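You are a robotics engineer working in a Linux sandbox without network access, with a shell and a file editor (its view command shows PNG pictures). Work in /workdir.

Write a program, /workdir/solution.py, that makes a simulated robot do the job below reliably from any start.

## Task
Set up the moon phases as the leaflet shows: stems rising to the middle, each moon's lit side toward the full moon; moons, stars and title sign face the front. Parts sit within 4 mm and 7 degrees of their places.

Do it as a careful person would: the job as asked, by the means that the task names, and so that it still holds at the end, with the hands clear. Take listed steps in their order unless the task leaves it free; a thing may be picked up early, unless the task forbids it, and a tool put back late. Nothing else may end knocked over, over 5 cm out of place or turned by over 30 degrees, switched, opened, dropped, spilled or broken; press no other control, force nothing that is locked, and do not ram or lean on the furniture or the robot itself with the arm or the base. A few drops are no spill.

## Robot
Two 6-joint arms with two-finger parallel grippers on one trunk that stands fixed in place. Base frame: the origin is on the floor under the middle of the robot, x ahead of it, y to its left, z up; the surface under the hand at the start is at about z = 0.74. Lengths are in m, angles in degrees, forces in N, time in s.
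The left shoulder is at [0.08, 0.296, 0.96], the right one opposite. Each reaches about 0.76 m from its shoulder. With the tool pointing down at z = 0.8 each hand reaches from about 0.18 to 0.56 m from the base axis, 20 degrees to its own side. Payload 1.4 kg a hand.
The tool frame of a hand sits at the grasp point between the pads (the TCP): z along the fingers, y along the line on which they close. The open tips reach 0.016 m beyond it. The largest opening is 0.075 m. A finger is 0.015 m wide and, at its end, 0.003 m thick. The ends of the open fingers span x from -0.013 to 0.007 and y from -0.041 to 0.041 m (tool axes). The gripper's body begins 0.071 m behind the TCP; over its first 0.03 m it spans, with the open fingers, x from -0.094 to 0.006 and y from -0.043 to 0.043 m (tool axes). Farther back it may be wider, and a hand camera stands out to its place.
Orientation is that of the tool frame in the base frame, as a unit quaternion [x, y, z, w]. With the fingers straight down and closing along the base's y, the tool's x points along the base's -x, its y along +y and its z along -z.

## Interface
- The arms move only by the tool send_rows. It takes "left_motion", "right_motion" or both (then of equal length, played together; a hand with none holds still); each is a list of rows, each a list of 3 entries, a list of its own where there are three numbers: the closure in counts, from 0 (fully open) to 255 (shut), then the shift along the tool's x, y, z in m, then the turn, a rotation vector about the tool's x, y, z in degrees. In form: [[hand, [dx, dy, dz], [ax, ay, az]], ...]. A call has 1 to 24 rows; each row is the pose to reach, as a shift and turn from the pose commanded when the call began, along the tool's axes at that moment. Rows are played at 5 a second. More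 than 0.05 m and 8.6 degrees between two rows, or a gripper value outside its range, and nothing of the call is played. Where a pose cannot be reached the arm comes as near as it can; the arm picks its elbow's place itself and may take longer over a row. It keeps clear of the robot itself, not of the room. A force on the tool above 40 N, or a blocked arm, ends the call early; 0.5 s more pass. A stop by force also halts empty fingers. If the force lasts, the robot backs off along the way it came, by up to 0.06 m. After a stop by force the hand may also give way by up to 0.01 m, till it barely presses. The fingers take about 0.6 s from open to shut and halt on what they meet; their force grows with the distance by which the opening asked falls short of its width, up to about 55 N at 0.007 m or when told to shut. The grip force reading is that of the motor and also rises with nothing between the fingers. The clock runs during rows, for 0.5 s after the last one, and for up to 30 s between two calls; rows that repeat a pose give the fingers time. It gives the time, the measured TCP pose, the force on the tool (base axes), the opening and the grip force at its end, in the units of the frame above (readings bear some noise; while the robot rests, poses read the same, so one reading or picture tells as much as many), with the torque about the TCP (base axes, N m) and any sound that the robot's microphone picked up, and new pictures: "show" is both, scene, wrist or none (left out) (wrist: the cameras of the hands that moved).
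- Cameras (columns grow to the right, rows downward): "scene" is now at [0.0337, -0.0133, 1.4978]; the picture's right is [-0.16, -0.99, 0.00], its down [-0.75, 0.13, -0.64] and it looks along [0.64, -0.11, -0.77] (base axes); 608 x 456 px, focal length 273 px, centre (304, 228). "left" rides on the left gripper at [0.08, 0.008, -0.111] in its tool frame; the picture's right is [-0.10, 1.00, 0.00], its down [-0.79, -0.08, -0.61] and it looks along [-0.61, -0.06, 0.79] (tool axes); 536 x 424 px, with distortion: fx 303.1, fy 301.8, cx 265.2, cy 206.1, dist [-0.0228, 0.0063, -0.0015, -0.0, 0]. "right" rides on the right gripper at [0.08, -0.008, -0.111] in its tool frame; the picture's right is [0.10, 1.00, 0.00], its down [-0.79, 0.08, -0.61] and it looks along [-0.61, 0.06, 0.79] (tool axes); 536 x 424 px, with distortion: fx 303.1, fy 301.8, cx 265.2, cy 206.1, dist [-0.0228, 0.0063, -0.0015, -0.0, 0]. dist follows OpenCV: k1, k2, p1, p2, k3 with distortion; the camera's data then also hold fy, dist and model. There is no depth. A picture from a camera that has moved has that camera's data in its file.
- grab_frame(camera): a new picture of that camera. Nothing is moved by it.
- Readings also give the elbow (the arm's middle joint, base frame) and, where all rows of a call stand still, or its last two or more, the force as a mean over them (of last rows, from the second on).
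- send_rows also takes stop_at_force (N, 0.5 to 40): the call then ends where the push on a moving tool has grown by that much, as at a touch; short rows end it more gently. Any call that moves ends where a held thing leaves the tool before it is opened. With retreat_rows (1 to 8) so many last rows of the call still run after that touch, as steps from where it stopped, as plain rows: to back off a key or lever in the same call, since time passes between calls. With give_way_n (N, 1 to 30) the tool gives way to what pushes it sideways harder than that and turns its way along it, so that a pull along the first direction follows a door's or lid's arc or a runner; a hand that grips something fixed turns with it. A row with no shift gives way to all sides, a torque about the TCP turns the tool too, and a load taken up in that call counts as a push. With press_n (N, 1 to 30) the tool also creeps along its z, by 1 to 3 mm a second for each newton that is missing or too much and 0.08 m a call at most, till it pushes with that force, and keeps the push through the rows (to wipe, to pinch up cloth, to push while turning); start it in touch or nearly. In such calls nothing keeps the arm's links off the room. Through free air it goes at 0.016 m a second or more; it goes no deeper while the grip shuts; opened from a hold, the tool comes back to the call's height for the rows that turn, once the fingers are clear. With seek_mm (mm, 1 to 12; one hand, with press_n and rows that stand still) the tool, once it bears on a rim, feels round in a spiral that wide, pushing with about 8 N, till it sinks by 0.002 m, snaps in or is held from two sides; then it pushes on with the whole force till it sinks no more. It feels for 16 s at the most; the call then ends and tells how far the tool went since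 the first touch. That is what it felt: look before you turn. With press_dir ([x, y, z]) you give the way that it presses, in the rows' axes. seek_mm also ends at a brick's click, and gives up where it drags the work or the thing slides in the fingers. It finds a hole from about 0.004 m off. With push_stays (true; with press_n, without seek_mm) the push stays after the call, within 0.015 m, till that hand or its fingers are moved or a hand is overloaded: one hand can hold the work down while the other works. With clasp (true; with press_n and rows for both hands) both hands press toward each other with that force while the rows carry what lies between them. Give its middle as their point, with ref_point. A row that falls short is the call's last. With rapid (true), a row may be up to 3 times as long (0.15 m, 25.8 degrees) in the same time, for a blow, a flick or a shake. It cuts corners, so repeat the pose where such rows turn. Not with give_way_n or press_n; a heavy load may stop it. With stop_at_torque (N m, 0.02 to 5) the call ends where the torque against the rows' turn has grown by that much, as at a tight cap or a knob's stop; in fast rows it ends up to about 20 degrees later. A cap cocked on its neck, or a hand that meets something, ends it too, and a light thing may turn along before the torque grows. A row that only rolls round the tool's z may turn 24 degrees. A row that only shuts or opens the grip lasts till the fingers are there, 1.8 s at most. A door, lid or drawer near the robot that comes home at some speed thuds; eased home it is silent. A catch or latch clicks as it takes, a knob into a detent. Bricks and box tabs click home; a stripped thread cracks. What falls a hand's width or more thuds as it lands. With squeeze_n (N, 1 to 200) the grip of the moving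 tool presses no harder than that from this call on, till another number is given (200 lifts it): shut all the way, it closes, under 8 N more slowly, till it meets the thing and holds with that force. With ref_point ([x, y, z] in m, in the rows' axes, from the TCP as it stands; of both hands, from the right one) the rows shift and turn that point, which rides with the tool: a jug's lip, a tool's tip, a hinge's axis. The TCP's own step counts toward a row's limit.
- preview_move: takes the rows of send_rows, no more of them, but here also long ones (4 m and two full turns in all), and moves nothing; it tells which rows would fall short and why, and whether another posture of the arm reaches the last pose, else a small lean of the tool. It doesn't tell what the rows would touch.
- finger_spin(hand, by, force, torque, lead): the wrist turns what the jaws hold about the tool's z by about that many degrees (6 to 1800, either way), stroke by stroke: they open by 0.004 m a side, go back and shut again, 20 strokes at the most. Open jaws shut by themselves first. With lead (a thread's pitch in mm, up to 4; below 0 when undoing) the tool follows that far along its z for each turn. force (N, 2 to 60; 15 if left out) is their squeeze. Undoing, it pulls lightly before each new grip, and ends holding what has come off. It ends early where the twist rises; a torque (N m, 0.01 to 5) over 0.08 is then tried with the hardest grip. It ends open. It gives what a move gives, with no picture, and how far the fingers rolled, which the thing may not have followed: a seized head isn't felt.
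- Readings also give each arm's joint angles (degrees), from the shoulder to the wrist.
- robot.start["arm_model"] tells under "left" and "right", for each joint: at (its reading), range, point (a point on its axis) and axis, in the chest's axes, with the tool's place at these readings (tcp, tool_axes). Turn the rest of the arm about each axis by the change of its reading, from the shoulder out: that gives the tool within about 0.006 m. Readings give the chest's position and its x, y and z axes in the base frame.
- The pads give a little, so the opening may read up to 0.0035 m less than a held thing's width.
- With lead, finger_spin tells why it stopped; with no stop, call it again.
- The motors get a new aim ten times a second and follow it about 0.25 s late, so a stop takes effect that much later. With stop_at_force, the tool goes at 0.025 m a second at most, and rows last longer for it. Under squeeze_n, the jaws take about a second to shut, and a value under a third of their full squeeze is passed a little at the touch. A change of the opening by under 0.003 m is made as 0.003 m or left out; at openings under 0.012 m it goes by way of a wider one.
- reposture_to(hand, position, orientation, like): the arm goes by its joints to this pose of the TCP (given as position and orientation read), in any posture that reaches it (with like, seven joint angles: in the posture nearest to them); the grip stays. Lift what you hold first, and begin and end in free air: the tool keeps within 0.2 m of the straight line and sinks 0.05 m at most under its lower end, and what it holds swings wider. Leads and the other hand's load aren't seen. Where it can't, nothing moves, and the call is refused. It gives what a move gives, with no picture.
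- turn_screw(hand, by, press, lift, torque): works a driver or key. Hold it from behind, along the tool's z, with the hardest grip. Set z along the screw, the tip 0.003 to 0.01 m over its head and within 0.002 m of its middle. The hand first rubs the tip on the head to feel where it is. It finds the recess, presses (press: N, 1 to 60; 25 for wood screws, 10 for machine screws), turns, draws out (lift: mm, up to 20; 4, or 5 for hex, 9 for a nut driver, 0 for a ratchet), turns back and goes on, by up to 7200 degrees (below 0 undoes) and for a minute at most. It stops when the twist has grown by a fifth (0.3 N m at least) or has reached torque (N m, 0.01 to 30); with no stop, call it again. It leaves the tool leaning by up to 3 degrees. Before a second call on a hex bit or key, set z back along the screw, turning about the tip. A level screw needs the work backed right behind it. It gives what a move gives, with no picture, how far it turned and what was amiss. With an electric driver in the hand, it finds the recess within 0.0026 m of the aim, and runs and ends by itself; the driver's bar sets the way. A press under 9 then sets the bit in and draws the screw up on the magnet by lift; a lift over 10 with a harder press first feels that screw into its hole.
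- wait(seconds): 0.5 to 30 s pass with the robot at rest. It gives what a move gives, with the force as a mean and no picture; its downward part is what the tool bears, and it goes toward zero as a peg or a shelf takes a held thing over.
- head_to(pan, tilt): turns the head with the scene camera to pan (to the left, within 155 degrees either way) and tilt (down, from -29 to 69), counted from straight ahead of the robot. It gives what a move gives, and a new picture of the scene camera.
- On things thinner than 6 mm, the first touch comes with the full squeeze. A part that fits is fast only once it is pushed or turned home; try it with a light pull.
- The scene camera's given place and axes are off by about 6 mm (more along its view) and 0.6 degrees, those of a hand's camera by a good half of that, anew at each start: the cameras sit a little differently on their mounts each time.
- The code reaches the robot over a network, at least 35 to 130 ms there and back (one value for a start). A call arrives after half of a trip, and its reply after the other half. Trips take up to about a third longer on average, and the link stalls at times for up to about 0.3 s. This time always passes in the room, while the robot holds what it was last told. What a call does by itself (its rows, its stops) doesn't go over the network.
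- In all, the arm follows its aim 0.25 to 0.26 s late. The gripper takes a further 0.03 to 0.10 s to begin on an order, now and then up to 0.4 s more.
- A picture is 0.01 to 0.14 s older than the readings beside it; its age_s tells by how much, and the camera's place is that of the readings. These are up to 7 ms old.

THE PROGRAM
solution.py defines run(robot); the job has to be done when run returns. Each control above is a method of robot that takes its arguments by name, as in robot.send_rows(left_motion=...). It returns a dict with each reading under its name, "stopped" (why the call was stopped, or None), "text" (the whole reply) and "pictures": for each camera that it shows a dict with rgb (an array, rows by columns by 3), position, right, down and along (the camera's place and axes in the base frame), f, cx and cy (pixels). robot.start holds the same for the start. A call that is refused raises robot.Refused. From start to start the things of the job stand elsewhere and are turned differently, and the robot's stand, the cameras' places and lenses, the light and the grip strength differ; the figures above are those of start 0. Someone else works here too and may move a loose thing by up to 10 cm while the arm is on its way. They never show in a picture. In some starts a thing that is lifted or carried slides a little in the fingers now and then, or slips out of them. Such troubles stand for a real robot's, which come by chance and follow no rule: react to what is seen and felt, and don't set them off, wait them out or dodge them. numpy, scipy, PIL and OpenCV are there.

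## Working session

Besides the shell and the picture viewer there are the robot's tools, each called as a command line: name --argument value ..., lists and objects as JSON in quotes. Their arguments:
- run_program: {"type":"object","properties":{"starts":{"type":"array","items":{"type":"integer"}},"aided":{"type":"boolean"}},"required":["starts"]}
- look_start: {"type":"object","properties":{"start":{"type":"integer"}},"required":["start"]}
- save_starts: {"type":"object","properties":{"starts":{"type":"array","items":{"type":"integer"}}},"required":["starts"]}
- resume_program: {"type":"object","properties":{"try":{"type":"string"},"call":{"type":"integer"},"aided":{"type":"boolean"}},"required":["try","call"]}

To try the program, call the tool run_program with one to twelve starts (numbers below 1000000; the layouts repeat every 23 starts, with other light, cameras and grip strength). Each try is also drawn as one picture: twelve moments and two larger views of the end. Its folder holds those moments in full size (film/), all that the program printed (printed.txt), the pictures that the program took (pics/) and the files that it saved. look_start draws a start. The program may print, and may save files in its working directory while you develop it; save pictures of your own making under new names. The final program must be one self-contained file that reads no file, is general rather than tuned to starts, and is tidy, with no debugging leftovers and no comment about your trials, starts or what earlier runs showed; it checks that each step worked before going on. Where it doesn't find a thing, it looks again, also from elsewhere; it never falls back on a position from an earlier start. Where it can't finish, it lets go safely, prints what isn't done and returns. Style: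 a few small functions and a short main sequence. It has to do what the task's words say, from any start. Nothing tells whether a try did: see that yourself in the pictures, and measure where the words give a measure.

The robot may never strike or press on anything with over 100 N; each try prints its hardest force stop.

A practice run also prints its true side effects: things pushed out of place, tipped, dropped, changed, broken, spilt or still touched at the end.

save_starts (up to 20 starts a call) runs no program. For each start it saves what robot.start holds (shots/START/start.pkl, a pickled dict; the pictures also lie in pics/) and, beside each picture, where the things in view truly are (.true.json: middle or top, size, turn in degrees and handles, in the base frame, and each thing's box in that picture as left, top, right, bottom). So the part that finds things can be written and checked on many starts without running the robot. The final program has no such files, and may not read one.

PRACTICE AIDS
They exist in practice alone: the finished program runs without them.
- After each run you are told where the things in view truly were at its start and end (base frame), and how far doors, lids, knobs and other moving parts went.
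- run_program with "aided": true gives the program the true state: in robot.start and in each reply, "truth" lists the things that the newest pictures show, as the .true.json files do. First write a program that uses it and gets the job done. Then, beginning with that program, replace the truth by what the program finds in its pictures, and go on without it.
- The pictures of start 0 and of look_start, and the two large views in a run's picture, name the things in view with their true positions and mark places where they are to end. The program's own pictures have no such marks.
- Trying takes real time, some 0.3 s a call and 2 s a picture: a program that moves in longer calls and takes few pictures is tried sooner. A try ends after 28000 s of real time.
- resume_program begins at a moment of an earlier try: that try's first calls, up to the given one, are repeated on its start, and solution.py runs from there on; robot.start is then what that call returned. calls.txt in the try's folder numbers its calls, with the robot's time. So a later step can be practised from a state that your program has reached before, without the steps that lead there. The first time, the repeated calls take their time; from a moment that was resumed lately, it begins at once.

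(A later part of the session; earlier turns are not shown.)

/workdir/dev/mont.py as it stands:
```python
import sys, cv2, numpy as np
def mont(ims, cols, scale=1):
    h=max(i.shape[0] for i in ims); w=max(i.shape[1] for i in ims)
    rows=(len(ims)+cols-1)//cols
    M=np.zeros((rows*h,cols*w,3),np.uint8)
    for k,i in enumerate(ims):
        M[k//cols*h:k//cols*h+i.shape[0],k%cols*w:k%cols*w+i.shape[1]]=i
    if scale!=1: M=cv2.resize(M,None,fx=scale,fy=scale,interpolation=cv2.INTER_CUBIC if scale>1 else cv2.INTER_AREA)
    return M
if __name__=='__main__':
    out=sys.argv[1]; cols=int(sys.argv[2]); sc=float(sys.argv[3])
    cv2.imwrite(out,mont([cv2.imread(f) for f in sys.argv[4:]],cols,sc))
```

```bash
cd /workdir; cat src/e_arm.py src/f_plan.py src/f_route.py
```

```text
# ---------------------------------------------------------------- one arm

class Arm:
    """An arm whose readings are corrected by what its camera sees.

    error holds six joint offsets and a shift that lead from the read pose to the true one.
    lag is how far the joints trail their aim.
    """

    def __init__(self, robot, kit, name):
        self.robot, self.kit, self.name, self.side = robot, kit, name, 1 if name == "left" else -1
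        self.note(robot.start)
        self.aim, self.gap, self.lag, self.error = self.read, OPEN, np.zeros(6), np.zeros(9)
        self.doubt = np.diag(np.r_[1, 1.5, 1.5, 2, 2, 2.5, 0.012, 0.012, 0.004] ** 2)
        self.mount = inv(self.read) @ Shot(robot.start["pictures"][name]).camera

    def note(self, reply):
        self.read = pose(Rotation.from_quat(reply[self.name + "_orientation"]), reply[self.name + "_position"])
        self.opening = reply[self.name + "_finger_gap"]

    def corrected(self, error):
        return shift(*error[6:]) @ tool_pose(self.side, joints(self.side, self.read) + error[:6])

    @property
    def pose(self):
        return self.corrected(self.error)

    @property
    def held(self):
        return next((part for part in self.kit.parts if part.on is self), None)

    def obstacles(self):
        hull = np.vstack(finger_corners(self.other.opening) + [BODY_POINTS])
        return np.vstack([self.kit.cloud(self.held), put(self.other.pose, hull)])

    def learn(self, true_pose):
        """Kalman step that makes the corrected pose agree with the one that the camera gave."""
        self.doubt += np.diag(np.r_[[0.2] * 6, [0.002] * 3] ** 2)
        for _ in range(2):
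            now = self.pose
            J = np.stack([between(now, self.corrected(self.error + step)) for step in np.eye(9) * 1e-4], 1) / 1e-4
            gain = self.doubt @ J.T @ inv(J @ self.doubt @ J.T + np.eye(6) * 1e-10)
            self.error = self.error + gain @ between(now, true_pose)
        self.doubt -= gain @ J @ self.doubt

    def joints_for(self, T):
        return joints(self.side, shift(*-self.error[6:]) @ T) - self.error[:6] - self.lag

    def play(self, aims, gap=None, **options):
        """Sends a list of aims as rows. A stop or a pose out of reach is a setback."""
        self.gap = self.gap if gap is None else min(gap, OPEN)
        counts = int(round(255 * (1 - self.gap / OPEN)))
        for first in range(0, len(aims), 20):
            steps = [between(self.aim, T) for T in aims[first:first + 20]]
            rows = [[counts, step[:3].tolist(), np.degrees(step[3:]).tolist()] for step in steps]
            reply = self.robot.send_rows(**{self.name + "_motion": rows}, **options)
            self.note(reply)
            self.aim = aims[first + len(rows) - 1]
            if reply["stopped"] or "out of reach" in reply["text"]:
                self.aim, self.lag = self.read, np.zeros(6)
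                raise Setback(f"the {self.name} arm was stopped: {reply['stopped'] or reply['text'][:300]}")

    def ramp(self, q, step=0.035, twist=7):
        """Aims on the joints' straight way to each of the joint vectors q in turn."""
        aims, last = [], joints(self.side, self.aim)
        for goal in q:
            probes = [tool_pose(self.side, last + (goal - last) * k / 8) for k in range(9)]
            moves = np.array([between(a, b) for a, b in zip(probes, probes[1:])])
            count = 1 + int(8 * max(norm(moves[:, :3], axis=1).max() / step,
                                    np.degrees(norm(moves[:, 3:], axis=1).max()) / twist))
            aims += [tool_pose(self.side, last + (goal - last) * (k + 1) / count) for k in range(count)]
            last = goal
        return aims

    def glide(self, *path, step=0.012, gap=None):
        """Short moves through the given poses."""
        aims = self.ramp([self.joints_for(T) for T in path], step, 5)
        self.play(aims + aims[-1:], gap)

    def rest_here(self):
        """Takes the present lag as given, so that the next move starts from where the hand truly is."""
        self.lag = joints(self.side, self.read) - joints(self.side, self.aim)

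    def relax(self):
        """Aims at where the hand is, so that it pushes no more."""
        self.lag = np.zeros(6)
        self.play(self.ramp([joints(self.side, self.read)], 0.008, 3))

    def settle(self, goal, tip, tolerance=0.0006):
        """Comes down onto a pose with every joint moving the same way each time, till the tip is there."""
        for trust in (1, 0.6, 0.5, 0.4, 0.4, 0.4):
            q, lag = self.joints_for(goal), self.lag
            rise = self.joints_for(shift(z=0.008) @ goal) - q
            back = rise + np.r_[0.6, 0.5 * np.sign(rise[1:4]), 0.9, 0.9]
            self.play(self.ramp([q + back * share for share in (1, 1, 0.65, 0.35, 0.15, 0.05, 0, 0)]))
            self.rest_here()
            miss = put(self.pose, tip) - put(goal, tip)
            if norm(miss[:2]) < tolerance and abs(miss[2]) < 0.002:
                return
            self.lag = lag + trust * (self.lag - lag)

    def fingers(self, gap):
        self.play([self.aim] * 3, gap)

    def travel(self, goal, gap=None):
        """Goes a longer way, with the shoulder raised as far as it takes to keep clear of everything."""
        self.lag, held = np.zeros(6), self.held
        cloud, load = self.obstacles(), held and put(held.local, held.points[::3])
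        start, end = joints(self.side, self.pose), joints(self.side, goal)
        width = max(self.opening, gap or 0)

        def raised(q, degrees):
            return np.clip(q + np.array([0, -1, 0, 0.7, 0, 0]) * degrees, JOINT_LOW + 4, JOINT_HIGH - 4)

        def room(way):
            legs = [a + (b - a) * k for a, b in zip(way, way[1:]) for k in span(0, 1, 3 / (abs(b - a).max() + 3))]
            poses = [tool_pose(self.side, q) for q in legs]
            needed = [min(0.03, 0.004 + 0.25 * min(norm(T[:3, 3] - E[:3, 3]) for E in (self.pose, goal))) for T in poses]
            return min(clearance(T, width, cloud, load) - need for T, need in zip(poses, needed))
        best = -1, None
        for up, down in sorted(itertools.product((0, 8, 16, 28, 42), repeat=2), key=sum):
            way = [start, raised(start, up), raised(end, down), end]
            best = max(best, (room(way), way), key=lambda b: b[0])
            if best[0] >= 0:
                break
        if best[0] < -0.002: print("   tight way", self.name, best[0])
        aims = self.ramp([self.joints_for(tool_pose(self.side, q)) for q in best[1][1:]])
        self.play(aims + aims[-1:], gap)

    def park(self):
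        """Raises the hand out of the head camera's view and out of the other arm's way."""
        rest = np.array([22 * self.side, -15, 95, 80, 0, 0])
        if abs(joints(self.side, self.pose) - rest).max() > 6:
            self.travel(tool_pose(self.side, rest))

    def look(self):
        """A new picture, placed by the corrected pose."""
        reply = self.robot.grab_frame(camera=self.name)
        shot = Shot(reply["pictures"][self.name])
        shot.camera = self.pose @ self.mount
        return shot

    def view_of(self, part, frame, low=0.0):
        """Edge model, about a frame that rides with the part, of what hands and neighbours leave in view of it."""
        to_part, to_frame = inv(frame) @ part.pose, inv(frame)
        solids = [(to_frame @ p.pose, faces) for p in self.kit.parts if p.known for faces in p.cores]
        for arm in (self, self.other):
            sides = [arm.pose @ np.diag([1, sign, 1, 1]) @ shift(y=arm.opening / 2) for sign in (1, -1)]
            solids += [(to_frame @ T, faces) for T in sides for faces in FINGER_FACES] + [(to_frame @ arm.pose, BODY_FACES[0])]
        return lambda eye: unhidden(moved(to_part, part.edges(put(inv(to_part), eye), low)), eye, solids)

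    def find_fingers(self):
        """Corrects the camera's mount by the outline of the open fingers; tells whether it found them."""
        ends = [(ends + [0, self.opening / 2, 0]) * [1, sign, 1] for ends in FINGER_OUTLINE for sign in (1, -1)]
        outline = np.vstack([line(*pair, min(0.003, norm(pair[1] - pair[0]) / 4)) for pair in ends])
        seen, quality = search(self.look(), lambda eye: outline, self.pose, [0.005] * 3 + [0.35] * 3, 20,
                               zooms=span(0.91, 1.09, 0.03))
        if quality > 0.75:
            self.mount = inv(seen) @ self.pose @ self.mount
        return quality > 0.75

    def past_hands(self, shot):
        """A picture without what the hands and their loads cover."""
        for arm in (self, self.other):
            load = [put(arm.held.local, solid) for solid in arm.held.solids] if arm.held else []
            shot = shot.without(arm.pose, finger_corners(arm.opening) + BODY[:1] + load)
        return shot

    def locate(self, board, wide=False):
        """Takes a picture, fits a board in it and corrects the arm's pose, and the picture's, by it."""
        shot, model = self.look(), self.kit.model(board)
        view = self.past_hands(shot)
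        spread = [0.01, 0.01, 0.01, 2, 2, 3]
        middle = shift(*put(inv(board.pose), self.pose[:3, 3]))

        def about_hand(eye):
            return moved(inv(middle), model(put(middle, eye)))
        guess = board.pose @ middle
        seen, quality = fit([view], about_hand, guess, spread)
        if wide or quality < 0.7:
            seen, quality = search(view, about_hand, guess, spread, 70 if wide else 30, (-4, -2, 0, 2, 4), (0.95, 1, 1.05))
        self.quality = quality
        if quality < 0.45:
            raise Setback(f"the {board.name} is not where it was")
        self.learn(guess @ inv(seen) @ self.pose)
        shot.camera = self.pose @ self.mount
        return shot


# ---------------------------------------------------------------- choosing grips

SPARE = 0.016


def comfort(arm, poses, gap, cloud, load=None):
    """1 or more where the poses are easy to reach and have room, 0 or less where they cannot be had."""
    score = min(ease(arm.side, np.array(poses)).min() / 10, 1.3)
    for T in poses:
        if score > 0:
            score = min(score, (clearance(T, gap, cloud, load) - 0.001) / 0.006)
    return score


def blindness(arm, T, spot, cloud):
    """A penalty for a spot that the hand's camera would not see well."""
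    camera = T @ arm.mount
    ray = put(inv(camera), spot)
    P = put(inv(camera), cloud)
    share = P @ ray / (ray @ ray)
    ahead = (share > 0) & (share < 1 - 0.02 / norm(ray))
    free = norm(P - share[:, None] * ray, axis=1)[ahead].min(initial=1)
    return max(0, np.degrees(np.arctan2(-ray[1], ray[2])) - 27) / 6 + max(0, 0.012 - free) / 0.012


def near(cloud, T, radius=0.3):
    return cloud[norm(cloud - T[:3, 3], axis=1) < radius]


def way_in(T):
    return [T @ shift(z=-back) for back in (0, 0.02, 0.045)]


def pick_options(arm, part, grip, width, cloud):
    """The best comfort with which a part can be lifted in this grip, and the part's turn for it."""
    options = []
    for yaw in range(0, 360, 10) if part.period == 0 else [0]:
        T = part.pose @ turn("z", yaw) @ grip
        score = comfort(arm, way_in(T) + [shift(z=0.03) @ T], width + SPARE, cloud)
        if score > 0:
            score *= 1 - 0.5 * min(blindness(arm, T, put(T, [0, 0, 0.02]), cloud), 1)
        options.append((score - 0.002 * abs(joints(arm.side, T)[4:]).sum(), yaw))
    return max(options)


def place_options(arm, part, grip, width, cloud):
    """The best merit with which a part can be set in, and by how much it is then turned from its place."""
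    options, place = [(-9, 0)], arm.kit.stand.pose @ part.place
    for yaw in [0] if part.lean else range(-180, 180, 10):
        T = place @ turn("z", yaw) @ turn("x", part.lean) @ grip
        over = shift(z=part.depth + 0.02) @ T
        score = comfort(arm, way_in(T) + [over], width + SPARE / 2, cloud)
        if score > 0:
            left = abs(wrap(yaw, part.period)) if part.period else 0
            score -= blindness(arm, shift(z=part.depth + 0.004) @ T, put(place, [0, 0, part.depth - 0.004]), cloud)
            score -= 0.25 * (left > 0) + left / 400 + 0.002 * abs(joints(arm.side, T)[4:]).sum()
            options.append((score, yaw))
    return max(options)


def plan_transfer(arms, part):
    """The arm, grip, width and turn that take a part to its place most comfortably."""
    kit, best = arms[0].kit, (-1, None)
    cloud = kit.cloud(part)
    here, there = near(cloud, part.pose), near(kit.cloud(part, part.stem), kit.stand.pose @ part.place)
    for arm, (grip, width) in itertools.product(arms, part.grips):
        picking, pick_yaw = pick_options(arm, part, grip, width, here)
        if picking > 0:
            placing = place_options(arm, part, grip, width, there)[0]
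            merit = min(picking, placing) + 0.3 * (picking + placing) - lean_of(grip @ turn("y", 180)) / 150 - grip[2, 3] * 2
            if merit > best[0]:
                best = merit, (arm, grip, width, pick_yaw)
    if best[1] is None:
        raise Setback(f"no grip takes the {part.name} to its place")
    arms[0].merit = best[0]
    return best[1]


def plan_twist(arms, part, angle):
    """The arm, grip and swing that turn a part in its seat by the angle, or as far toward it as can be."""
    cloud, best = near(arms[0].kit.cloud(part, part.stem), part.pose), (-9, None)
    for arm, (grip, width) in itertools.product(arms, part.grips):
        start = min(comfort(arm, way_in(part.pose @ grip), width + SPARE, cloud), 1)
        hidden = min(blindness(arm, part.pose @ grip, put(part.pose, [0, 0, part.middle]), cloud), 1)
        for total in (angle, angle - part.period * np.sign(angle)):
            score = start
            for swing in span(0, total, 10)[1:]:
                if score > 0:
                    score = min(score, comfort(arm, way_in(part.pose @ turn("z", swing) @ grip), width + SPARE / 2, cloud))
                left = abs(wrap(angle - swing, part.period))
                merit = (score - 0.4 * (left > 1) - left / 90 - abs(swing) / 900 - 0.3 * hidden
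                         - lean_of(grip @ turn("y", 180)) / 150 - 5 * width)
                if score > 0 and left < 0.9 * abs(angle) and merit > best[0]:
                    best = merit, (arm, grip, width, swing)
    if best[1] is None:
        raise Setback(f"no grip turns the {part.name} to the front")
    arms[0].merit = best[0]
    return best[1]


# ---------------------------------------------------------------- a good place for the stand

def excess(value, limit, scale):
    return (np.maximum(value - limit, 0) / scale) ** 2


def stand_costs(kit, states):
    """For poses of the stand (x, y, yaw): the toll for passing through, and how awkward it is to work there."""
    yaws = np.radians(states[:, 2:])
    spine = states[:, None, :2] + span(-0.195, 0.195, 0.015)[:, None] * np.c_[np.cos(yaws), np.sin(yaws)][:, None]
    free, low = np.ones((600, 600), np.uint8), np.array([-0.3, -0.75])
    for thing in kit.boards[1:] + [kit.leaflet] * kit.leaflet.known:
        points = put(thing.pose, thing.points)
        cells = (points[points[:, 2] < TABLE + 0.05, :2] - low) / CELL
        cv2.fillConvexPoly(free, cv2.convexHull(cells[:, ::-1].round().astype(np.int32)), 0)
    rows, columns = ((spine - low) / CELL).round().astype(int).transpose(2, 0, 1)
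    room = cv2.distanceTransform(free, cv2.DIST_L2, 5)[rows, columns].min(1) * CELL - 0.032
    left, right = (norm(spine - [0.06, y], axis=2) for y in (0.3, -0.3))
    middle, nearest = np.minimum(left, right)[:, 13], spine[..., 0].min(1)
    toll = (1 + excess(-room, -0.035, 0.008) + 300 * (room < 0) + excess(middle, 0.49, 0.02)
            + excess(-states[:, 0], -0.3, 0.02) + excess(-nearest, -0.2, 0.01) + excess(abs(spine[..., 1]).max(1), 0.35, 0.01))
    awkward = (excess(np.maximum(right.max(1), left[:, 3:-3].max(1) + 0.02), 0.57, 0.035) + excess(-nearest, -0.34, 0.04)
               + excess(abs(wrap(states[:, 2] + 90)), 5, 30) + excess(-room, -0.06, 0.025))
    return toll, awkward


def stand_route(kit):
    """The way on which the stand gets to where it faces the robot and both arms reach its holes.

    Gives the poses on the way and how much is gained by going there.
    """
    now, steps = np.r_[kit.stand.pose[:2, 3], yaw_of(kit.stand.pose)], np.array([0.015, 0.015, 5])
    axes = [np.arange(low + (value - low) % step, high, step)
            for value, step, low, high in zip(now, steps, (0.18, -0.33, -180), (0.69, 0.33, 180))]
    states, index = lattice(*axes), np.arange(np.prod([len(a) for a in axes])).reshape([len(a) for a in axes])
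    toll, awkward = stand_costs(kit, states)
    moves = [move for move in itertools.product((-1, 0, 1), repeat=3) if move > (0, 0, 0)]
    sources, targets = np.tile(index.ravel(), len(moves)), np.concatenate([np.roll(index, m, (0, 1, 2)).ravel() for m in moves])
    change = states[targets] - states[sources]
    lengths = norm(np.c_[change[:, :2], wrap(change[:, 2]) / 400], axis=1) * (toll[sources] + toll[targets]) / 2
    graph = coo_matrix((np.where(norm(change[:, :2], axis=1) < 0.03, lengths, 99), (sources, targets)))
    first = norm((states - now) / steps, axis=1).argmin()
    distance, previous = dijkstra(graph, False, first, True)
    route = [(distance + awkward).argmin()]
    while route[-1] != first:
        route.append(previous[route[-1]])
    return [upright(x, y, TABLE, yaw) for x, y, yaw in states[route[::-1]]], awkward[first] - awkward[route[0]]


STAND_GRIPS = [shift(x, 0, 0.007) @ turn("x", lean) @ hand(yaw, tilt) @ shift(z=-0.016)
               for x, lean, yaw, tilt in itertools.product((0, -0.03, 0.03), (0, -10, 10), (0, 180), (0, 10, 20, 30))]


def plan_slide(arms, route):
    """The arm and grip that take the stand farthest along its route, and how many poses that is."""
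    cloud, best = near(arms[0].kit.cloud(arms[0].kit.stand), route[0], 0.6), (0, None)
    for arm, grip in itertools.product(arms, STAND_GRIPS):
        easy = ease(arm.side, np.array(route) @ grip)
        if min(ease(arm.side, np.array(way_in(route[0] @ grip)))) > 2:
            count = np.argmin(np.r_[easy > np.minimum(3 + np.arange(len(route)), 8), False])
            count = next((k for k in range(count) if clearance(shift(z=0.01) @ route[k] @ grip, OPEN, cloud) < 0.008), count)
            merit = count * (1 - 4 * abs(grip[0, 3]) - abs(grip[2, 1]) - lean_of(grip @ turn("y", 180)) / 300)
            if merit > best[0]:
                best = merit, (arm, grip, count)
    if best[1] is None:
        raise Setback("no grip moves the stand")
    return best[1]
```

```bash
cd /workdir; cat src/g_steps.py; cat dev/hooks.py dev/lib.py dev/sol_whole.py
```

```text
# ---------------------------------------------------------------- taking and setting parts

def measure_standing(arm, part, views, play=None):
    """Refines the pose of a part that stands on a board, unless it is hidden."""
    board = part.on
    model = arm.view_of(part, part.pose, max(0.0, board.size[2] - part.local[2, 3] + 0.002))
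    if sum(len(model(view.eye(part.pose))) for view in views) >= 14:
        seen, quality = fit(views, model, part.pose, play or part.play, (5, 3, 2, 2))
        if quality < 0.4:
            raise Setback(f"the {part.name} is not where it was")
        part.local = inv(board.pose) @ seen


def look_at(arm, thing):
    view = arm.locate(thing.on or thing)
    if thing.on:
        measure_standing(arm, thing, [view])


def measure_held(arm, views, low=0.0):
    """Refines the pose of the held part, which can only have slid or turned between the pads."""
    part = arm.held
    pads = arm.pose @ shift(z=0.006)
    to_part, model, spread = inv(pads) @ part.pose, arm.view_of(part, pads, low), [0.002, 0.001, 0.002, 1.5, 3, 1.5]
    seen, quality = fit(views, model, pads, spread)
    if quality < 0.7:
        starts = [shift(z=-drop) @ pads @ turn("y", angle) for drop in span(0, 0.015, 0.005) for angle in span(-12, 12, 6)]
        seen, quality = max([(seen, quality)] + [fit(views, model, start, spread) for start in starts], key=lambda f: f[1])
    if quality < 0.4:
        raise Setback(f"the {part.name} is not as it was in the hand")
    arm.log("held", between(pads, seen))
    part.local = inv(arm.pose) @ seen @ to_part


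def both_views(arm):
    return [each.locate(arm.kit.stand) for each in (arm, arm.other)]


def viewpoint(arm, spot, heading, tilt, distance=0.28):
    """A comfortable pose, near to a heading and tilt, from which the hand's camera sees a spot."""
    cloud, options = arm.obstacles(), []
    for yaw, lean, extra in itertools.product(range(-60, 61, 10), range(-10, 51, 10), (0, 0.04, 0.08)):
        R = hand(heading + yaw, lean)
        T = shift(*spot - put(R @ arm.mount, (distance + extra) * np.array([0, -0.22, 0.975]))) @ R
        options.append((min(ease(arm.side, T) / 10, 1) - (yaw / 60) ** 2 / 2 - abs(lean - tilt) / 200 - 2 * extra, T))
    best = -9, None
    for score, T in sorted(options, key=lambda o: -o[0]):
        if score > best[0]:
            score -= max(0, 1 - clearance(T, OPEN, cloud) / 0.03) * 2 + blindness(arm, T, spot, cloud)
            best = max(best, (score, T), key=lambda b: b[0])
    return best[1]


def bearing(arm, spot):
    return np.degrees(np.arctan2(spot[1] - 0.3 * arm.side, spot[0] - 0.06))


def watch(arm, spot):
    """Brings this hand's camera to see a spot at a right angle to the other hand's view."""
    sight = spot - (arm.other.pose @ arm.other.mount)[:3, 3]
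    across = np.degrees(np.arctan2(sight[1], sight[0])) + 90
    own = bearing(arm, spot)
    arm.travel(viewpoint(arm, spot, own + 0.8 * wrap(across - own, 180), 25, 0.22), OPEN)


def standoff(arm, T, gap):
    """The nearest pose behind T that has room for the errors of a long move."""
    cloud = arm.kit.cloud()
    poses = [T @ shift(z=-back) for back in span(0.04, 0.1, 0.01)]
    poses = [P for P in poses if ease(arm.side, P) > 0] or poses[:1]
    return max(poses, key=lambda P: min(clearance(P, gap, cloud), 0.018))


def grasp(arm, part, grip, width):
    """Brings the fingers round a standing part by sight, shuts them and checks that it is between them."""
    gap = width + SPARE
    arm.other.park()
    arm.travel(standoff(arm, part.pose @ grip, gap), gap)
    look_at(arm, part)
    arm.glide(part.pose @ grip @ shift(z=-0.04), part.pose @ grip @ shift(z=-0.025))
    for _ in range(4):
        arm.rest_here()
        look_at(arm, part)
        miss = between(arm.pose, part.pose @ grip)
        arm.log("grasp", miss)
        if abs(miss[1]) < 0.001 and norm(miss[:3]) < 0.003:
            break
        if norm(miss[:3]) < 0.01:
            arm.settle(part.pose @ grip, [0, 0, 0], 0.001)
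        else:
            arm.glide(part.pose @ grip)
    arm.fingers(0)
    print("   opening", arm.opening)
    if not width - 0.0065 < arm.opening < width + 0.004:
        arm.fingers(gap)
        raise Setback(f"the fingers missed the {part.name}")
    arm.rest_here()
    look_at(arm, part)
    part.on, part.local = arm, inv(arm.pose) @ part.pose
    arm.log("in hand", between(inv(grip), part.local))


def release(arm, part, width, watched=False):
    """Lets go of a part that sits in the stand, draws back and looks how it stands."""
    stand = arm.kit.stand
    local = inv(stand.pose) @ part.pose
    part.on, part.local = stand, upright(*part.place[:3, 3], yaw_of(local))
    if part.lean:
        arm.relax()
    arm.fingers(width + SPARE / 2)
    arm.glide(arm.pose @ shift(z=-0.025), standoff(arm, arm.pose, arm.gap))
    measure_standing(arm, part, both_views(arm) if watched else [arm.locate(stand)], [*part.play[:2], 0.002, *part.play[3:]])
    arm.log("stands", between(part.place, part.local))


def entrance(kit, part, yaw):
    """The pose of a part that is about to enter its hole, or to slip over its stem."""
    T = kit.stand.pose @ part.place @ upright(0, 0, part.depth, yaw) @ turn("x", part.lean)
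    if part.stem:
        T[:3, 3] = put(part.stem.pose, [0, 0, part.stem.length])
    return T


def align(arm, part, yaw, offset):
    """Brings the held part to a pose given from its entrance, by the sight of both hands."""
    for attempt in range(5):
        views = both_views(arm)
        if part.stem:
            measure_standing(arm, part.stem, views)
        measure_held(arm, views)
        goal = entrance(arm.kit, part, yaw) @ offset
        miss = between(goal, part.pose)
        arm.log("align", miss)
        if attempt and norm(miss[:2]) < 0.0009 and abs(miss[2]) < 0.0025 and norm(miss[3:]) < np.radians(1.5):
            return
        arm.settle(goal @ inv(part.local), part.local[:3, 3])


def sink(arm, part, mouth):
    """Lowers the held part in small steps, pushing only lightly; tells whether it went in."""
    lead = 0.0
    while True:
        sunk = mouth[2, 3] - part.pose[2, 3]
        arm.log(f"sink {lead:.4f}", between(mouth, part.pose))
        if sunk > part.depth - 0.002 or lead > (0.012 if sunk > 0.002 else 0.0065):
            return sunk > 0.6 * part.depth
        step = 0.004 if sunk > 0.002 else 0.0025
        drift = (mouth - part.pose)[:2, 3]
        arm.play([shift(*drift * k / 4, -step * k / 2) @ arm.aim for k in (1, 2)])
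        lead += step - (mouth[2, 3] - part.pose[2, 3] - sunk)


def plug_in(arm, part, yaw, attempt):
    """One try at getting a pin into its hole or a socket over its stem."""
    aside = shift(*0.001 * np.array([(0, 0), (0, 0), (0, 0), (1, 0), (-1, 0), (0, 1), (0, -1)][attempt]))
    align(arm, part, yaw, aside @ shift(z=0.003))
    mouth = entrance(arm.kit, part, yaw)
    if not sink(arm, part, mouth @ aside):
        return False
    measure_held(arm, both_views(arm), 0 if part.stem else part.depth + 0.002)
    miss = between(mouth, part.pose)
    arm.log("seated", miss)
    return norm(miss[:2]) < 0.005 and miss[2] < -0.5 * part.depth


def slot_in(arm, sign, yaw, attempt):
    """One try at the slot: the sign dips in with one corner, is drawn into the slot's corner and levelled."""
    def at(x, y, z, pitch):
        return turn("x", -sign.lean) @ shift(x / 1000, y / 1000, z / 1000) @ turn("y", pitch) @ turn("x", sign.lean)
    align(arm, sign, yaw, at(-3, 1.9, 6.5, 3))
    mouth, to_tool = entrance(arm.kit, sign, yaw), inv(sign.local)
    for stage in ((-3, 1.9, -2, 3), (4, -4, -3, 3), (3, -3, -9, 0)):
        arm.glide(mouth @ at(*stage) @ to_tool, step=0.003)
        arm.log("slot", between(mouth @ turn("x", -sign.lean), sign.pose))
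    measure_held(arm, both_views(arm), 0.007)
    ends = put(inv(arm.kit.stand.pose @ sign.place) @ sign.pose, [(-0.05, 0, 0), (0.05, 0, 0)])
    print("   ends", ends.ravel() * 1000)
    return abs(ends[:, 1]).max() < 0.003 and ends[:, 2].max() < sign.depth - 0.002


def insert(arm, part, yaw):
    mouth = entrance(arm.kit, part, yaw)
    arm.travel(mouth @ shift(z=0.025) @ inv(part.local))
    arm.locate(arm.kit.stand)
    watch(arm.other, put(mouth, [0, 0, 0.005]))
    for attempt in range(7):
        if (slot_in if part.lean else plug_in)(arm, part, yaw, attempt):
            return
        arm.lag = np.zeros(6)
        arm.glide(shift(z=mouth[2, 3] + 0.015 - part.pose[2, 3]) @ arm.pose, step=0.006)
    raise Setback(f"the {part.name} does not go in")


def pick(arms, part):
    arm, grip, width, yaw = plan_transfer(arms, part)
    print(part.name, arm.name, width, "tilt", round(lean_of(grip @ turn("y", 180))), grip[:3, 3], yaw, arms[0].merit)
    part.local = part.local @ turn("z", yaw)
    grasp(arm, part, grip, width)
    arm.glide(shift(z=0.035) @ arm.pose, step=0.006)


def place(arm, part):
    kit, width = arm.kit, arm.opening
    merit, yaw = place_options(arm, part, inv(part.local), width, near(kit.cloud(part, part.stem), kit.stand.pose @ part.place))
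    print("   place", yaw, merit)
    insert(arm, part, yaw)
    release(arm, part, width, watched=True)


def off_front(part):
    return wrap(yaw_of(part.place) - yaw_of(part.local), part.period) if part.period else 0


def twist(arms, part):
    """Turns a part in its seat, in as many strokes as it takes, till it faces the front."""
    for _ in range(6):
        if abs(off_front(part)) < 3.5:
            return
        angle = off_front(part)
        arm, grip, width, swing = plan_twist(arms, part, angle)
        print(" twist", part.name, arm.name, width, "tilt", round(lean_of(grip @ turn("y", 180))), grip[:3, 3], angle, swing, arms[0].merit)
        stand = arm.kit.stand
        end = yaw_of(stand.pose @ part.place) - angle + swing
        grasp(arm, part, grip, width)
        seat = put(stand.pose @ part.place, [0, 0, -0.003])
        for _ in range(3):
            now = yaw_of(part.pose)
            swing += wrap(end - now - swing)
            arm.log(f"swing {swing:.1f}", between(stand.pose @ part.place, part.pose))
            if abs(swing) < 1:
                break
            arm.glide(*[upright(*seat, now + a) @ inv(part.local) for a in span(0, swing, 8)[1:]])
            arm.lag[[0, 4, 5]] = (joints(arm.side, arm.read) - joints(arm.side, arm.aim))[[0, 4, 5]]
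            arm.locate(stand)
            swing = 0
        release(arm, part, width)
    raise Setback(f"the {part.name} does not turn to the front")


def slide(arm, grip, route):
    """Slides the stand along a route with part of its weight taken up, leading it by as much as it trails."""
    stand, lead = arm.kit.stand, np.zeros(3)

    def short_of(T):
        return np.r_[(T - stand.pose)[:2, 3], wrap(yaw_of(T) - yaw_of(stand.pose))]
    grasp(arm, stand, grip, stand.size[1])
    try:
        for T in route[:-1:2] + route[-1:] * 4:
            if T is route[-1] and (abs(short_of(T)) < [0.005, 0.005, 2]).all():
                break
            x, y, yaw = np.clip(lead + 0.5 * short_of(T), [-0.045, -0.045, -10], [0.045, 0.045, 10])
            arm.glide(shift(x, y, 0.031) @ T @ turn("z", yaw) @ inv(stand.local))
            print("   slide", short_of(T) * [1000, 1000, 1], lead * [1000, 1000, 1])
            lead = np.clip(lead + 0.6 * short_of(T), [-0.035, -0.035, -8], [0.035, 0.035, 8])
            if (abs(short_of(T)) > [0.04, 0.04, 15]).any():
                raise Setback("the stand does not follow")
    finally:
        stand.on, stand.local = None, level(stand.pose)
        arm.relax()
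        arm.fingers(OPEN)
        arm.glide(arm.pose @ shift(z=-0.05))


class Job:
    def __init__(self, robot):
        self.robot, self.kit, self.head_error = robot, Kit(), np.zeros(3)
        self.arms = [Arm(robot, self.kit, name) for name in ("left", "right")]
        self.arms[0].other, self.arms[1].other = self.arms[::-1]

    def survey(self):
        """Maps the table with the head camera, the arms out of the way."""
        for arm in self.arms:
            arm.park()
        for pan, tilt in ((0, 60), (15, 55), (-15, 55)):
            shot = Shot(self.robot.head_to(pan=pan, tilt=tilt)["pictures"]["scene"])
            shot.camera = shift(*self.head_error) @ shot.camera
            missing = map_table(self.kit, shot)
            if not missing:
                return shot
        raise Setback("cannot find the " + " and the ".join(board.name for board in missing))

    def calibrate(self):
        """Lets each hand find its fingers and its rack, and shifts the map to where the hands see it."""
        for arm, rack in zip(self.arms, (self.kit.moon_rack, self.kit.stem_rack)):
            spot = put(rack.pose, [0, 0, 0.02])
            arm.travel(viewpoint(arm, spot, bearing(arm, spot), 5), OPEN)
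            print(arm.find_fingers())
            arm.locate(rack, wide=True)
        self.head_error = -np.mean([arm.error[6:] for arm in self.arms], 0) * [1, 1, 0]
        for thing in self.kit.boards + [self.kit.leaflet]:
            if thing.local is not None:
                thing.local = shift(*self.head_error) @ thing.local
        for arm in self.arms:
            arm.error[6:] += self.head_error

    def bring_stand(self):
        for _ in range(6):
            route, gain = stand_route(self.kit)
            print("route", len(route), gain, route[0][:2, 3], yaw_of(route[0]), route[-1][:2, 3], yaw_of(route[-1]))
            if gain < 1.5 or len(route) < 3:
                return
            arm, grip, count = plan_slide(self.arms, route)
            slide(arm, grip, route[:count])
            self.survey()

    def find_moons(self):
        arm, rack, views = self.arms[0], self.kit.moon_rack, []
        spot = put(rack.pose, [0, 0, 0.035])
        for heading, tilt in ((-45, 20), (0, 30), (45, 20)):
            arm.travel(viewpoint(arm, spot, bearing(arm, spot) + heading, tilt), OPEN)
            views.append(arm.past_hands(arm.locate(rack)))
        name_moons(self.kit, self.kit.moons, views)

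    def set_part(self, part):
        if part.on in self.kit.boards[1:]:
            pick(self.arms, part)
        if part.on in self.arms:
            place(part.on, part)
        twist(self.arms, part)

    def inspect(self):
        """Looks at the stand with both hands and measures every part on it."""
        stand = self.kit.stand
        for arm in self.arms:
            arm.park()
        for arm in self.arms:
            spot = put(stand.pose, [-0.08 * arm.side, 0, 0.07])
            arm.travel(viewpoint(arm, spot, bearing(arm, spot), 5, 0.25), OPEN)
        views = both_views(self.arms[0])
        for part in self.kit.parts:
            if part.on is stand:
                measure_standing(self.arms[0], part, views, [*part.play[:2], 0.002, *part.play[3:]])
                self.arms[0].log("final " + part.name, between(part.place, part.local))

    def recover(self):
        for arm in self.arms:
            arm.lag = np.zeros(6)
            if arm.held and arm.opening < 0.001:
                raise Lost(f"the {arm.held.name} is lost")
            if not arm.held:
                arm.fingers(max(arm.gap, arm.opening + 0.008))
                arm.glide(arm.pose @ shift(z=-0.03))
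        self.survey()

    def persist(self, step, *args):
        for attempt in range(3):
            try:
                return step(*args)
            except Setback as setback:
                print("SETBACK", setback)
                self.recover()
        raise Lost("giving up")


class Lost(Exception):
    pass
import os,time,copy
os.makedirs('dbg',exist_ok=True)
G=dict(n=0,im=None,shot=None,job=None)
def _log(self,tag,v):
    v=np.array(v); print(f'  [{G["n"]}]',self.name[0],tag,np.round(np.r_[v[:3]*1000,np.degrees(v[3:])],1))
Arm.log=_log
def _gs(self): return {k:v for k,v in self.__dict__.items() if k!='robot'}
Arm.__getstate__=_gs; Job.__getstate__=_gs
def dump(name):
    import types
    mod=types.ModuleType('moonlib'); sys.modules['moonlib']=mod
    for c in (Arm,Job,Kit,Board,Thing,Stem,Star,Moon,Sign,Shot): c.__module__='moonlib'; setattr(mod,c.__name__,c)
    if name: pickle.dump(G['job'],open(f'dbg/{name}.pkl','wb'))
_picture=Arm.look
def picture(self):
    s=_picture(self); G['n']+=1; G['job'].last=(self.name,G['calls'],{k:v for k,v in s.__dict__.items() if k not in('rgb','free')}); dump(f'{G["n"]:03d}')
    while len(G['ims'])>2: _write(G['ims'].pop(0))
    G['ims'].append(dict(n=G['n'],rgb=s.rgb,im=canvas(s,2)[:640].copy(),txt=[f'{G["n"]}{self.name[0]} call {G["calls"]}'],last=None)); return s
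Arm.look=picture
COL=[(0,255,0),(0,0,255),(255,0,255),(255,255,0),(0,255,255)]
def _write(e):
    _commit(e); im=cv2.rotate(e['im'],cv2.ROTATE_180)
    for k,t in enumerate(e['txt']): cv2.putText(im,t,(3+(k>0)*170+70*k,22),0,0.7,COL[(k-1)%5],2)
    cv2.imwrite(f'dbg/{e["n"]:03d}.jpg',im,[1,88])
def _commit(e):
    if e['last']:
        key,s,T,E,q=e['last']; draw(e['im'],s,T,E,2,COL[(len(e['txt'])-1)%5]); e['txt'].append('%.2f'%q); e['last']=None
def flush():
    while G['ims']: _write(G['ims'].pop(0))
G['ims']=[]
_fit=fit
def fit(views,model,T,spread,*a,**k):
    r=_fit(views,model,T,spread,*a,**k)
    for s in views:
        for e in G['ims']:
            if e['rgb'] is s.rgb:
                if e['last'] and e['last'][0] is not model: _commit(e)
                if e['last'] is None or r[1]>e['last'][4]:
                    E=model(s.eye(r[0])); ok=sample(s.free,s.pixels(r[0],E[:,:3])[:,None])[:,0]>0
                    e['last']=(model,copy.copy(s),r[0],E[ok],r[1])
    return r
_locate=Arm.locate
def locate(self,board,*a,**k):
    p=self.pose
    try: return _locate(self,board,*a,**k)
    finally:
        d=between(p,self.pose); print(f'  [{G["n"]}]',self.name[0],board.name,'q %.2f'%self.quality,np.round(np.r_[(self.pose-p)[:3,3]*1000,np.degrees(d[3:])],1))
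Arm.locate=locate
class Spy:
    def __init__(s,r): s.r=r; s.start=r.start; s.Refused=r.Refused; G['calls']=0; G['truth']={}
    def __getattr__(s,n):
        def f(**k):
            o=getattr(s.r,n)(**k); G['calls']+=1; G['o']=o; return o
        return f
def restore(path,robot=None):
    dump(None); job=pickle.load(open(path,'rb')); old=job.kit; kit=job.kit=Kit()
    job.robot=robot
    A,B=old.boards+old.parts,kit.boards+kit.parts
    for a,b in zip(A,B): b.local=a.local; b.on=B[A.index(a.on)] if a.on in A else a.on
    kit.leaflet.__dict__.update(old.leaflet.__dict__)
    for a in job.arms: a.robot=robot; a.kit=kit
    job.arms[0].other,job.arms[1].other=job.arms[::-1]
    G['job']=job; return job
import builtins
SUM=[]; LOG=open('dbg/log.txt','w')
def print(*a,**k):
    builtins.print(*a,**k,file=LOG,flush=True)
    t=' '.join(map(str,a))
    if t.startswith(('SETBACK','LOST','CHECK')): SUM.append(f'[{G["n"]}/{G["calls"]}] '+t[:110])
def check(job):
    seen=[]
    for a in job.arms: seen+=job.robot.grab_frame(camera=a.name).get('truth',[])
    if not seen: return
    a=job.arms[1]; job.arms[0].park(); spot=put(job.kit.stand.pose,[0.1,-0.02,0.02])
    a.travel(viewpoint(a,spot,yaw_of(job.kit.stand.pose)+90,0,0.19),OPEN); seen+=job.robot.grab_frame(camera=a.name).get('truth',[])
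    st=[t for t in seen if t['name']=='slate stand'][0]; S=upright(*st['centre'][:2],TABLE,st['yaw']); out=[]
    for p in job.kit.parts:
        mid={Stem:lambda:p.length/2,Moon:lambda:0.0295,Star:lambda:0.028,Sign:lambda:0.014}[type(p)]()
        key={Stem:'stem',Moon:p.name,Star:'star',Sign:'sign'}[type(p)]; want=put(S@p.place,[0,0,mid])
        c=[t for t in seen if key in t['name'] and 'rack' not in t['name']]
        if not c: out.append(p.name+' unseen'); continue
        t=min(c,key=lambda t:norm(t['centre']-want)); d=norm(t['centre']-want)*1000
        y=wrap(t['yaw']-st['yaw'],360 if p is job.kit.sign else 180) if p.period else 0
        if d>2.5 or abs(y)>3 or t['tilt']>2: out.append(f'{p.name} {d:.1f}mm yaw {y:.0f} tilt {t["tilt"]}')
    print('CHECK',out or 'all fine')
def finish():
    flush(); dump('end'); builtins.print('\n'.join(SUM[-8:]))
def whole(job,parts=None):
    kit=job.kit
    try:
        if parts is None:
            job.survey(); job.calibrate(); job.persist(job.find_moons); job.survey(); job.persist(job.bring_stand); dump(f'c{G["calls"]}'); parts=kit.parts
        for p in parts:
            if p.stem and p.stem.on is not kit.stand or not p.known: continue
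            try: job.persist(job.set_part,p)
            except Lost as e:
                print('LOST',e); dump(f'lost{G["calls"]}')
                if p.on in job.arms and p.on.opening>0.001: raise
                if p.on is not kit.stand: p.on=p.local=None
            dump(f'c{G["calls"]}')
        job.persist(job.inspect); check(job)
        for a in job.arms: a.park()
    except (Setback,Lost) as e: print('LOST',e)
    finally: finish()
import glob,sys,pickle
sys.path.insert(0,'/workdir/dev')
for f in sorted(glob.glob('/workdir/src/*.py')): exec(compile(open(f).read(),f,'exec'))
from mont import mont
np.set_printoptions(suppress=True,precision=2,linewidth=160)
def canvas(s,z=1,g=0.7):
    im=cv2.cvtColor((255*(s.rgb/255.)**g).astype(np.uint8),cv2.COLOR_RGB2BGR); im[s.free==0]=im[s.free==0]*0.7
    return cv2.resize(im,None,fx=z,fy=z,interpolation=cv2.INTER_CUBIC)
def draw(im,s,T,E,z=1,col=(0,255,0)):
    for u in s.pixels(T,E[:,:3]):
        if abs(u).max()<2000: cv2.circle(im,tuple(((u+0.5)*z*16-8).astype(int)),9,col,-1,cv2.LINE_AA,4)
    return im
exec(open('/workdir/dev/lib.py').read()); exec(open('/workdir/dev/hooks.py').read())
def run(robot):
    G['job']=Job(Spy(robot)); whole(G['job'])
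```

```bash
cd /workdir; cat dev/dv.py dev/ed.py dev/t14.py; grep -n "title sign" -A60 runs/022_start2/dbg/log.txt | head -110; ls runs/022_start2/dbg/*.pkl | grep -E "/c|lost"
```

```text
import cv2,sys,glob
sys.path.insert(0,'/workdir/dev')
from mont import mont
d=sorted(glob.glob(f'/workdir/runs/{int(sys.argv[1]):03d}_*' if '_' not in sys.argv[1] else f'/workdir/runs/*{sys.argv[1]}'))[0]; cols=int(sys.argv[2]); sc=float(sys.argv[3])
cv2.imwrite('/workdir/v/a.png',mont([cv2.imread(f'{d}/dbg/{int(n):03d}.jpg') for n in sys.argv[4:]],cols,sc))
def sub(f,a,b):
    f='/workdir/src/'+f; s=open(f).read(); assert a in s,(f,a); open(f,'w').write(s.replace(a,b))
def cut(f,a,b,new):
    f='/workdir/src/'+f; s=open(f).read(); i=s.index(a); j=s.index(b,i) if b else len(s); open(f,'w').write(s[:i]+new+s[j:])
exec(open('/workdir/dev/lib.py').read()); exec(open('/workdir/dev/hooks.py').read())
print=builtins.print
j=restore(sys.argv[1]); k=j.kit; s=k.stars[int(sys.argv[2])]; cloud=near(k.cloud(s),k.stand.pose@s.place)
for arm in j.arms:
  for h in (0.042,0.048):
    print(arm.name,h,'rows: heading rel. to stand; cols tilt 0..50: ease/clear')
    for yaw in range(-180,180,20):
        row=[]
        for t in range(0,51,10):
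            T=k.stand.pose@s.place@turn('z',yaw)@grips(0.006,[h],[0],[t])[0][0]
            P=way_in(T)+[shift(z=0.038)@T]
            row.append((ease(arm.side,np.array(P)).min(),1000*min(clearance(p,0.014,cloud) for p in P)))
        if max(r[0] for r in row)>0: print('%5d'%yaw,' '.join('%4.0f/%-3.0f'%r if r[0]>0 else '    .   ' for r in row))
812:title sign left 0.004 tilt 10 [-0.02  0.    0.03] 0 1.0611910225497578
813-   tight way left -0.004440169049090531
814-  [326] l slotted block q 0.90 [ 0.1  1.  -3.9 -1.5 -0.5 -0.9]
815-  [327] l slotted block q 0.88 [-2.  -1.5  0.2 -0.9 -0.1  0.4]
816-  [327] l grasp [ 0.8  3.4 27.3  1.2 -0.  -0.4]
817-  [328] l slotted block q 0.82 [ 1.8  1.2  0.7  1.1 -0.1 -0.3]
818-  [328] l grasp [-0.6 -2.1  2.1 -1.3  0.6  0.4]
819-  [329] l slotted block q 0.80 [ 1.8  1.4 -0.4  0.4  0.2 -0.3]
820-  [329] l grasp [ 0.1 -2.  -0.5 -0.9 -0.2  0.6]
821-  [330] l slotted block q 0.80 [ 0.1  0.2  0.2  0.5 -0.2 -0. ]
822-  [330] l grasp [-1.2 -0.6 -0.8 -0.6 -0.  -0.2]
823-   opening 0.0033
824-  [331] l slotted block q 0.90 [ 0.1 -0.6 -0.9  0.2  0.5  0.2]
825-  [331] l in hand [ 1.1  0.   2.1  0.9 -0.6  0.2]
826-   place 0 0.2878561248347019
827-  [332] l stand q 0.80 [-4.7  1.4 -1.2  0.  -0.8 -0.4]
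828-  [333] l stand q 0.78 [-0.5  1.  -0.6  0.1  0.4 -0. ]
829-  [334] r stand q 0.72 [-2.7 -5.9  0.7 -1.2  0.   0.8]
830-  [334] l held [ 0.1  0.4 -0.2  0.9  0.5 -0.4]
831-  [334] l align [ -5.2 -10.7  15.9  -1.6  -2.1   0.8]
832-  [335] l stand q 0.79 [ 2.4  0.3  1.5 -0.2 -0.4 -0.1]
833-  [336] r stand q 0.75 [-3.5 -3.   2.4  0.1  0.5  0.4]
834-  [336] l held [-0.2 -0.1 -0.3 -0.1  0.2  0.3]
835-  [336] l align [ 1.   1.6  1.2  0.1 -0.  -0.1]
836-  [337] l stand q 0.81 [-0.3 -0.3 -0.4 -0.   0.1  0. ]
837-  [338] r stand q 0.73 [-1.  -0.2  0.2 -0.   0.1  0.1]
838-  [338] l held [ 0.2 -0.1  0.  -0.2 -0.4  0.2]
839-  [338] l align [ 0.8 -0.9 -0.3  0.1 -0.5 -0.1]
840-  [339] l stand q 0.79 [ 0.2  0.1  0.6  0.1 -0.2  0. ]
841-  [340] r stand q 0.74 [ 0.1  0.3 -0.6 -0.1 -0.  -0.1]
842-  [340] l held [ 0.2  0.4  0.1  0.6  0.4 -0.5]
843-  [340] l align [-0.1  0.1 -0.1 -0.8  0.2  0.4]
844-  [340] l slot [-1.9  2.5  3.2 12.1  3.  -0.2]
845-  [340] l slot [-1.5  1.1  3.9 13.1  3.7  0. ]
846-  [340] l slot [ 0.5  1.3  0.9 13.5  0.6  0.4]
847-  [341] l stand q 0.81 [-0.1  1.1  0.4 -0.2  0.3 -0.1]
848-  [342] r stand q 0.70 [-0.1  0.3 -0.1 -0.  -0.   0. ]
849-  [342] l held [-0.2 -0.9  7.6 -0.7 -1.4  1. ]
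850-   ends [-48.66   3.26   1.97  51.33   2.41   2.56]
851-  [343] l stand q 0.79 [-0.2 -0.6 -1.4  0.3  0.1  0.1]
852-  [344] r stand q 0.72 [ 0.1  0.2 -0.3 -0.  -0.1 -0. ]
853-  [344] l held [ 0.3 -0.6  5.1 -1.  -1.   0.4]
854-  [344] l align [ 1.7 -1.2 -4.5  3.1 -3.3 -0.2]
855-  [345] l stand q 0.75 [ 0.7 -1.   0.3 -0.1 -0.4 -0.1]
856-  [346] r stand q 0.73 [-0.1 -0.1 -0.  -0.1  0.  -0. ]
857-  [346] l held [ 1.1  0.2  5.8  2.3 -3.   0.4]
858-  [346] l align [ 3.7 -1.1 -4.3 -2.2 -3.5 -0.5]
859-  [347] l stand q 0.80 [ 0.5 -0.4 -0.3  0.1  0.1 -0.2]
860-  [348] r stand q 0.71 [-0.3  0.2 -0.   0.1 -0.   0. ]
861-  [348] l held [-1.6  0.5 -2.1  1.   5.5 -0.2]
862-  [348] l align [-2.5  0.1  0.8 -1.1  5.4  0.2]
863-  [349] l stand q 0.79 [-0.8  0.9  0.2  0.1  0.3  0. ]
864-  [350] r stand q 0.72 [ 0.1  0.3 -0.1 -0.  -0.  -0. ]
865-  [350] l held [  0.1  -0.3  -2.8  -0.2 -12.    0.9]
866-  [350] l align [  5.9  -0.7   7.6   0.5 -11.6  -1.4]
867-  [351] l stand q 0.75 [ 1.8 -2.2 -0.5 -0.2 -0.2 -0.1]
868-  [352] r stand q 0.70 [ 0.4  0.2 -0.3 -0.1 -0.  -0.1]
869-  [352] l held [ 1.1 -1.1  5.6 -1.6 -3.2  0.2]
870-  [352] l align [ 4.   0.4 -5.4  1.8 -3.4  0.2]
871-  [352] l slot [-2.4  3.4 -0.2 12.1  2.8 -0.1]
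872-  [352] l slot [-0.7  0.2  0.6 12.6  3.6  0. ]
runs/022_start2/dbg/c103.pkl
runs/022_start2/dbg/c150.pkl
runs/022_start2/dbg/c192.pkl
runs/022_start2/dbg/c245.pkl
runs/022_start2/dbg/c285.pkl
runs/022_start2/dbg/c346.pkl
runs/022_start2/dbg/c423.pkl
runs/022_start2/dbg/c46.pkl
runs/022_start2/dbg/c461.pkl
runs/022_start2/dbg/c515.pkl
runs/022_start2/dbg/c556.pkl
runs/022_start2/dbg/c610.pkl
runs/022_start2/dbg/c650.pkl
runs/022_start2/dbg/c708.pkl
runs/022_start2/dbg/c752.pkl
runs/022_start2/dbg/c861.pkl
runs/022_start2/dbg/c942.pkl
runs/022_start2/dbg/lost861.pkl
```

View /workdir/start0/pics/000_scene.png

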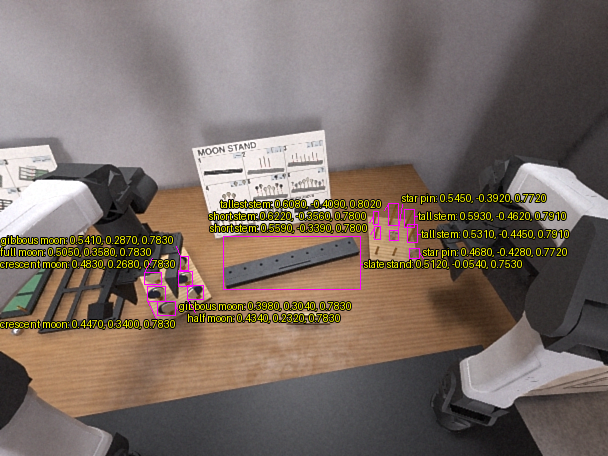

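```bash
cd /workdir; python dev/dv.py 022_start2 2 0.7 339 340 341 342
```

```text
(no output)
```

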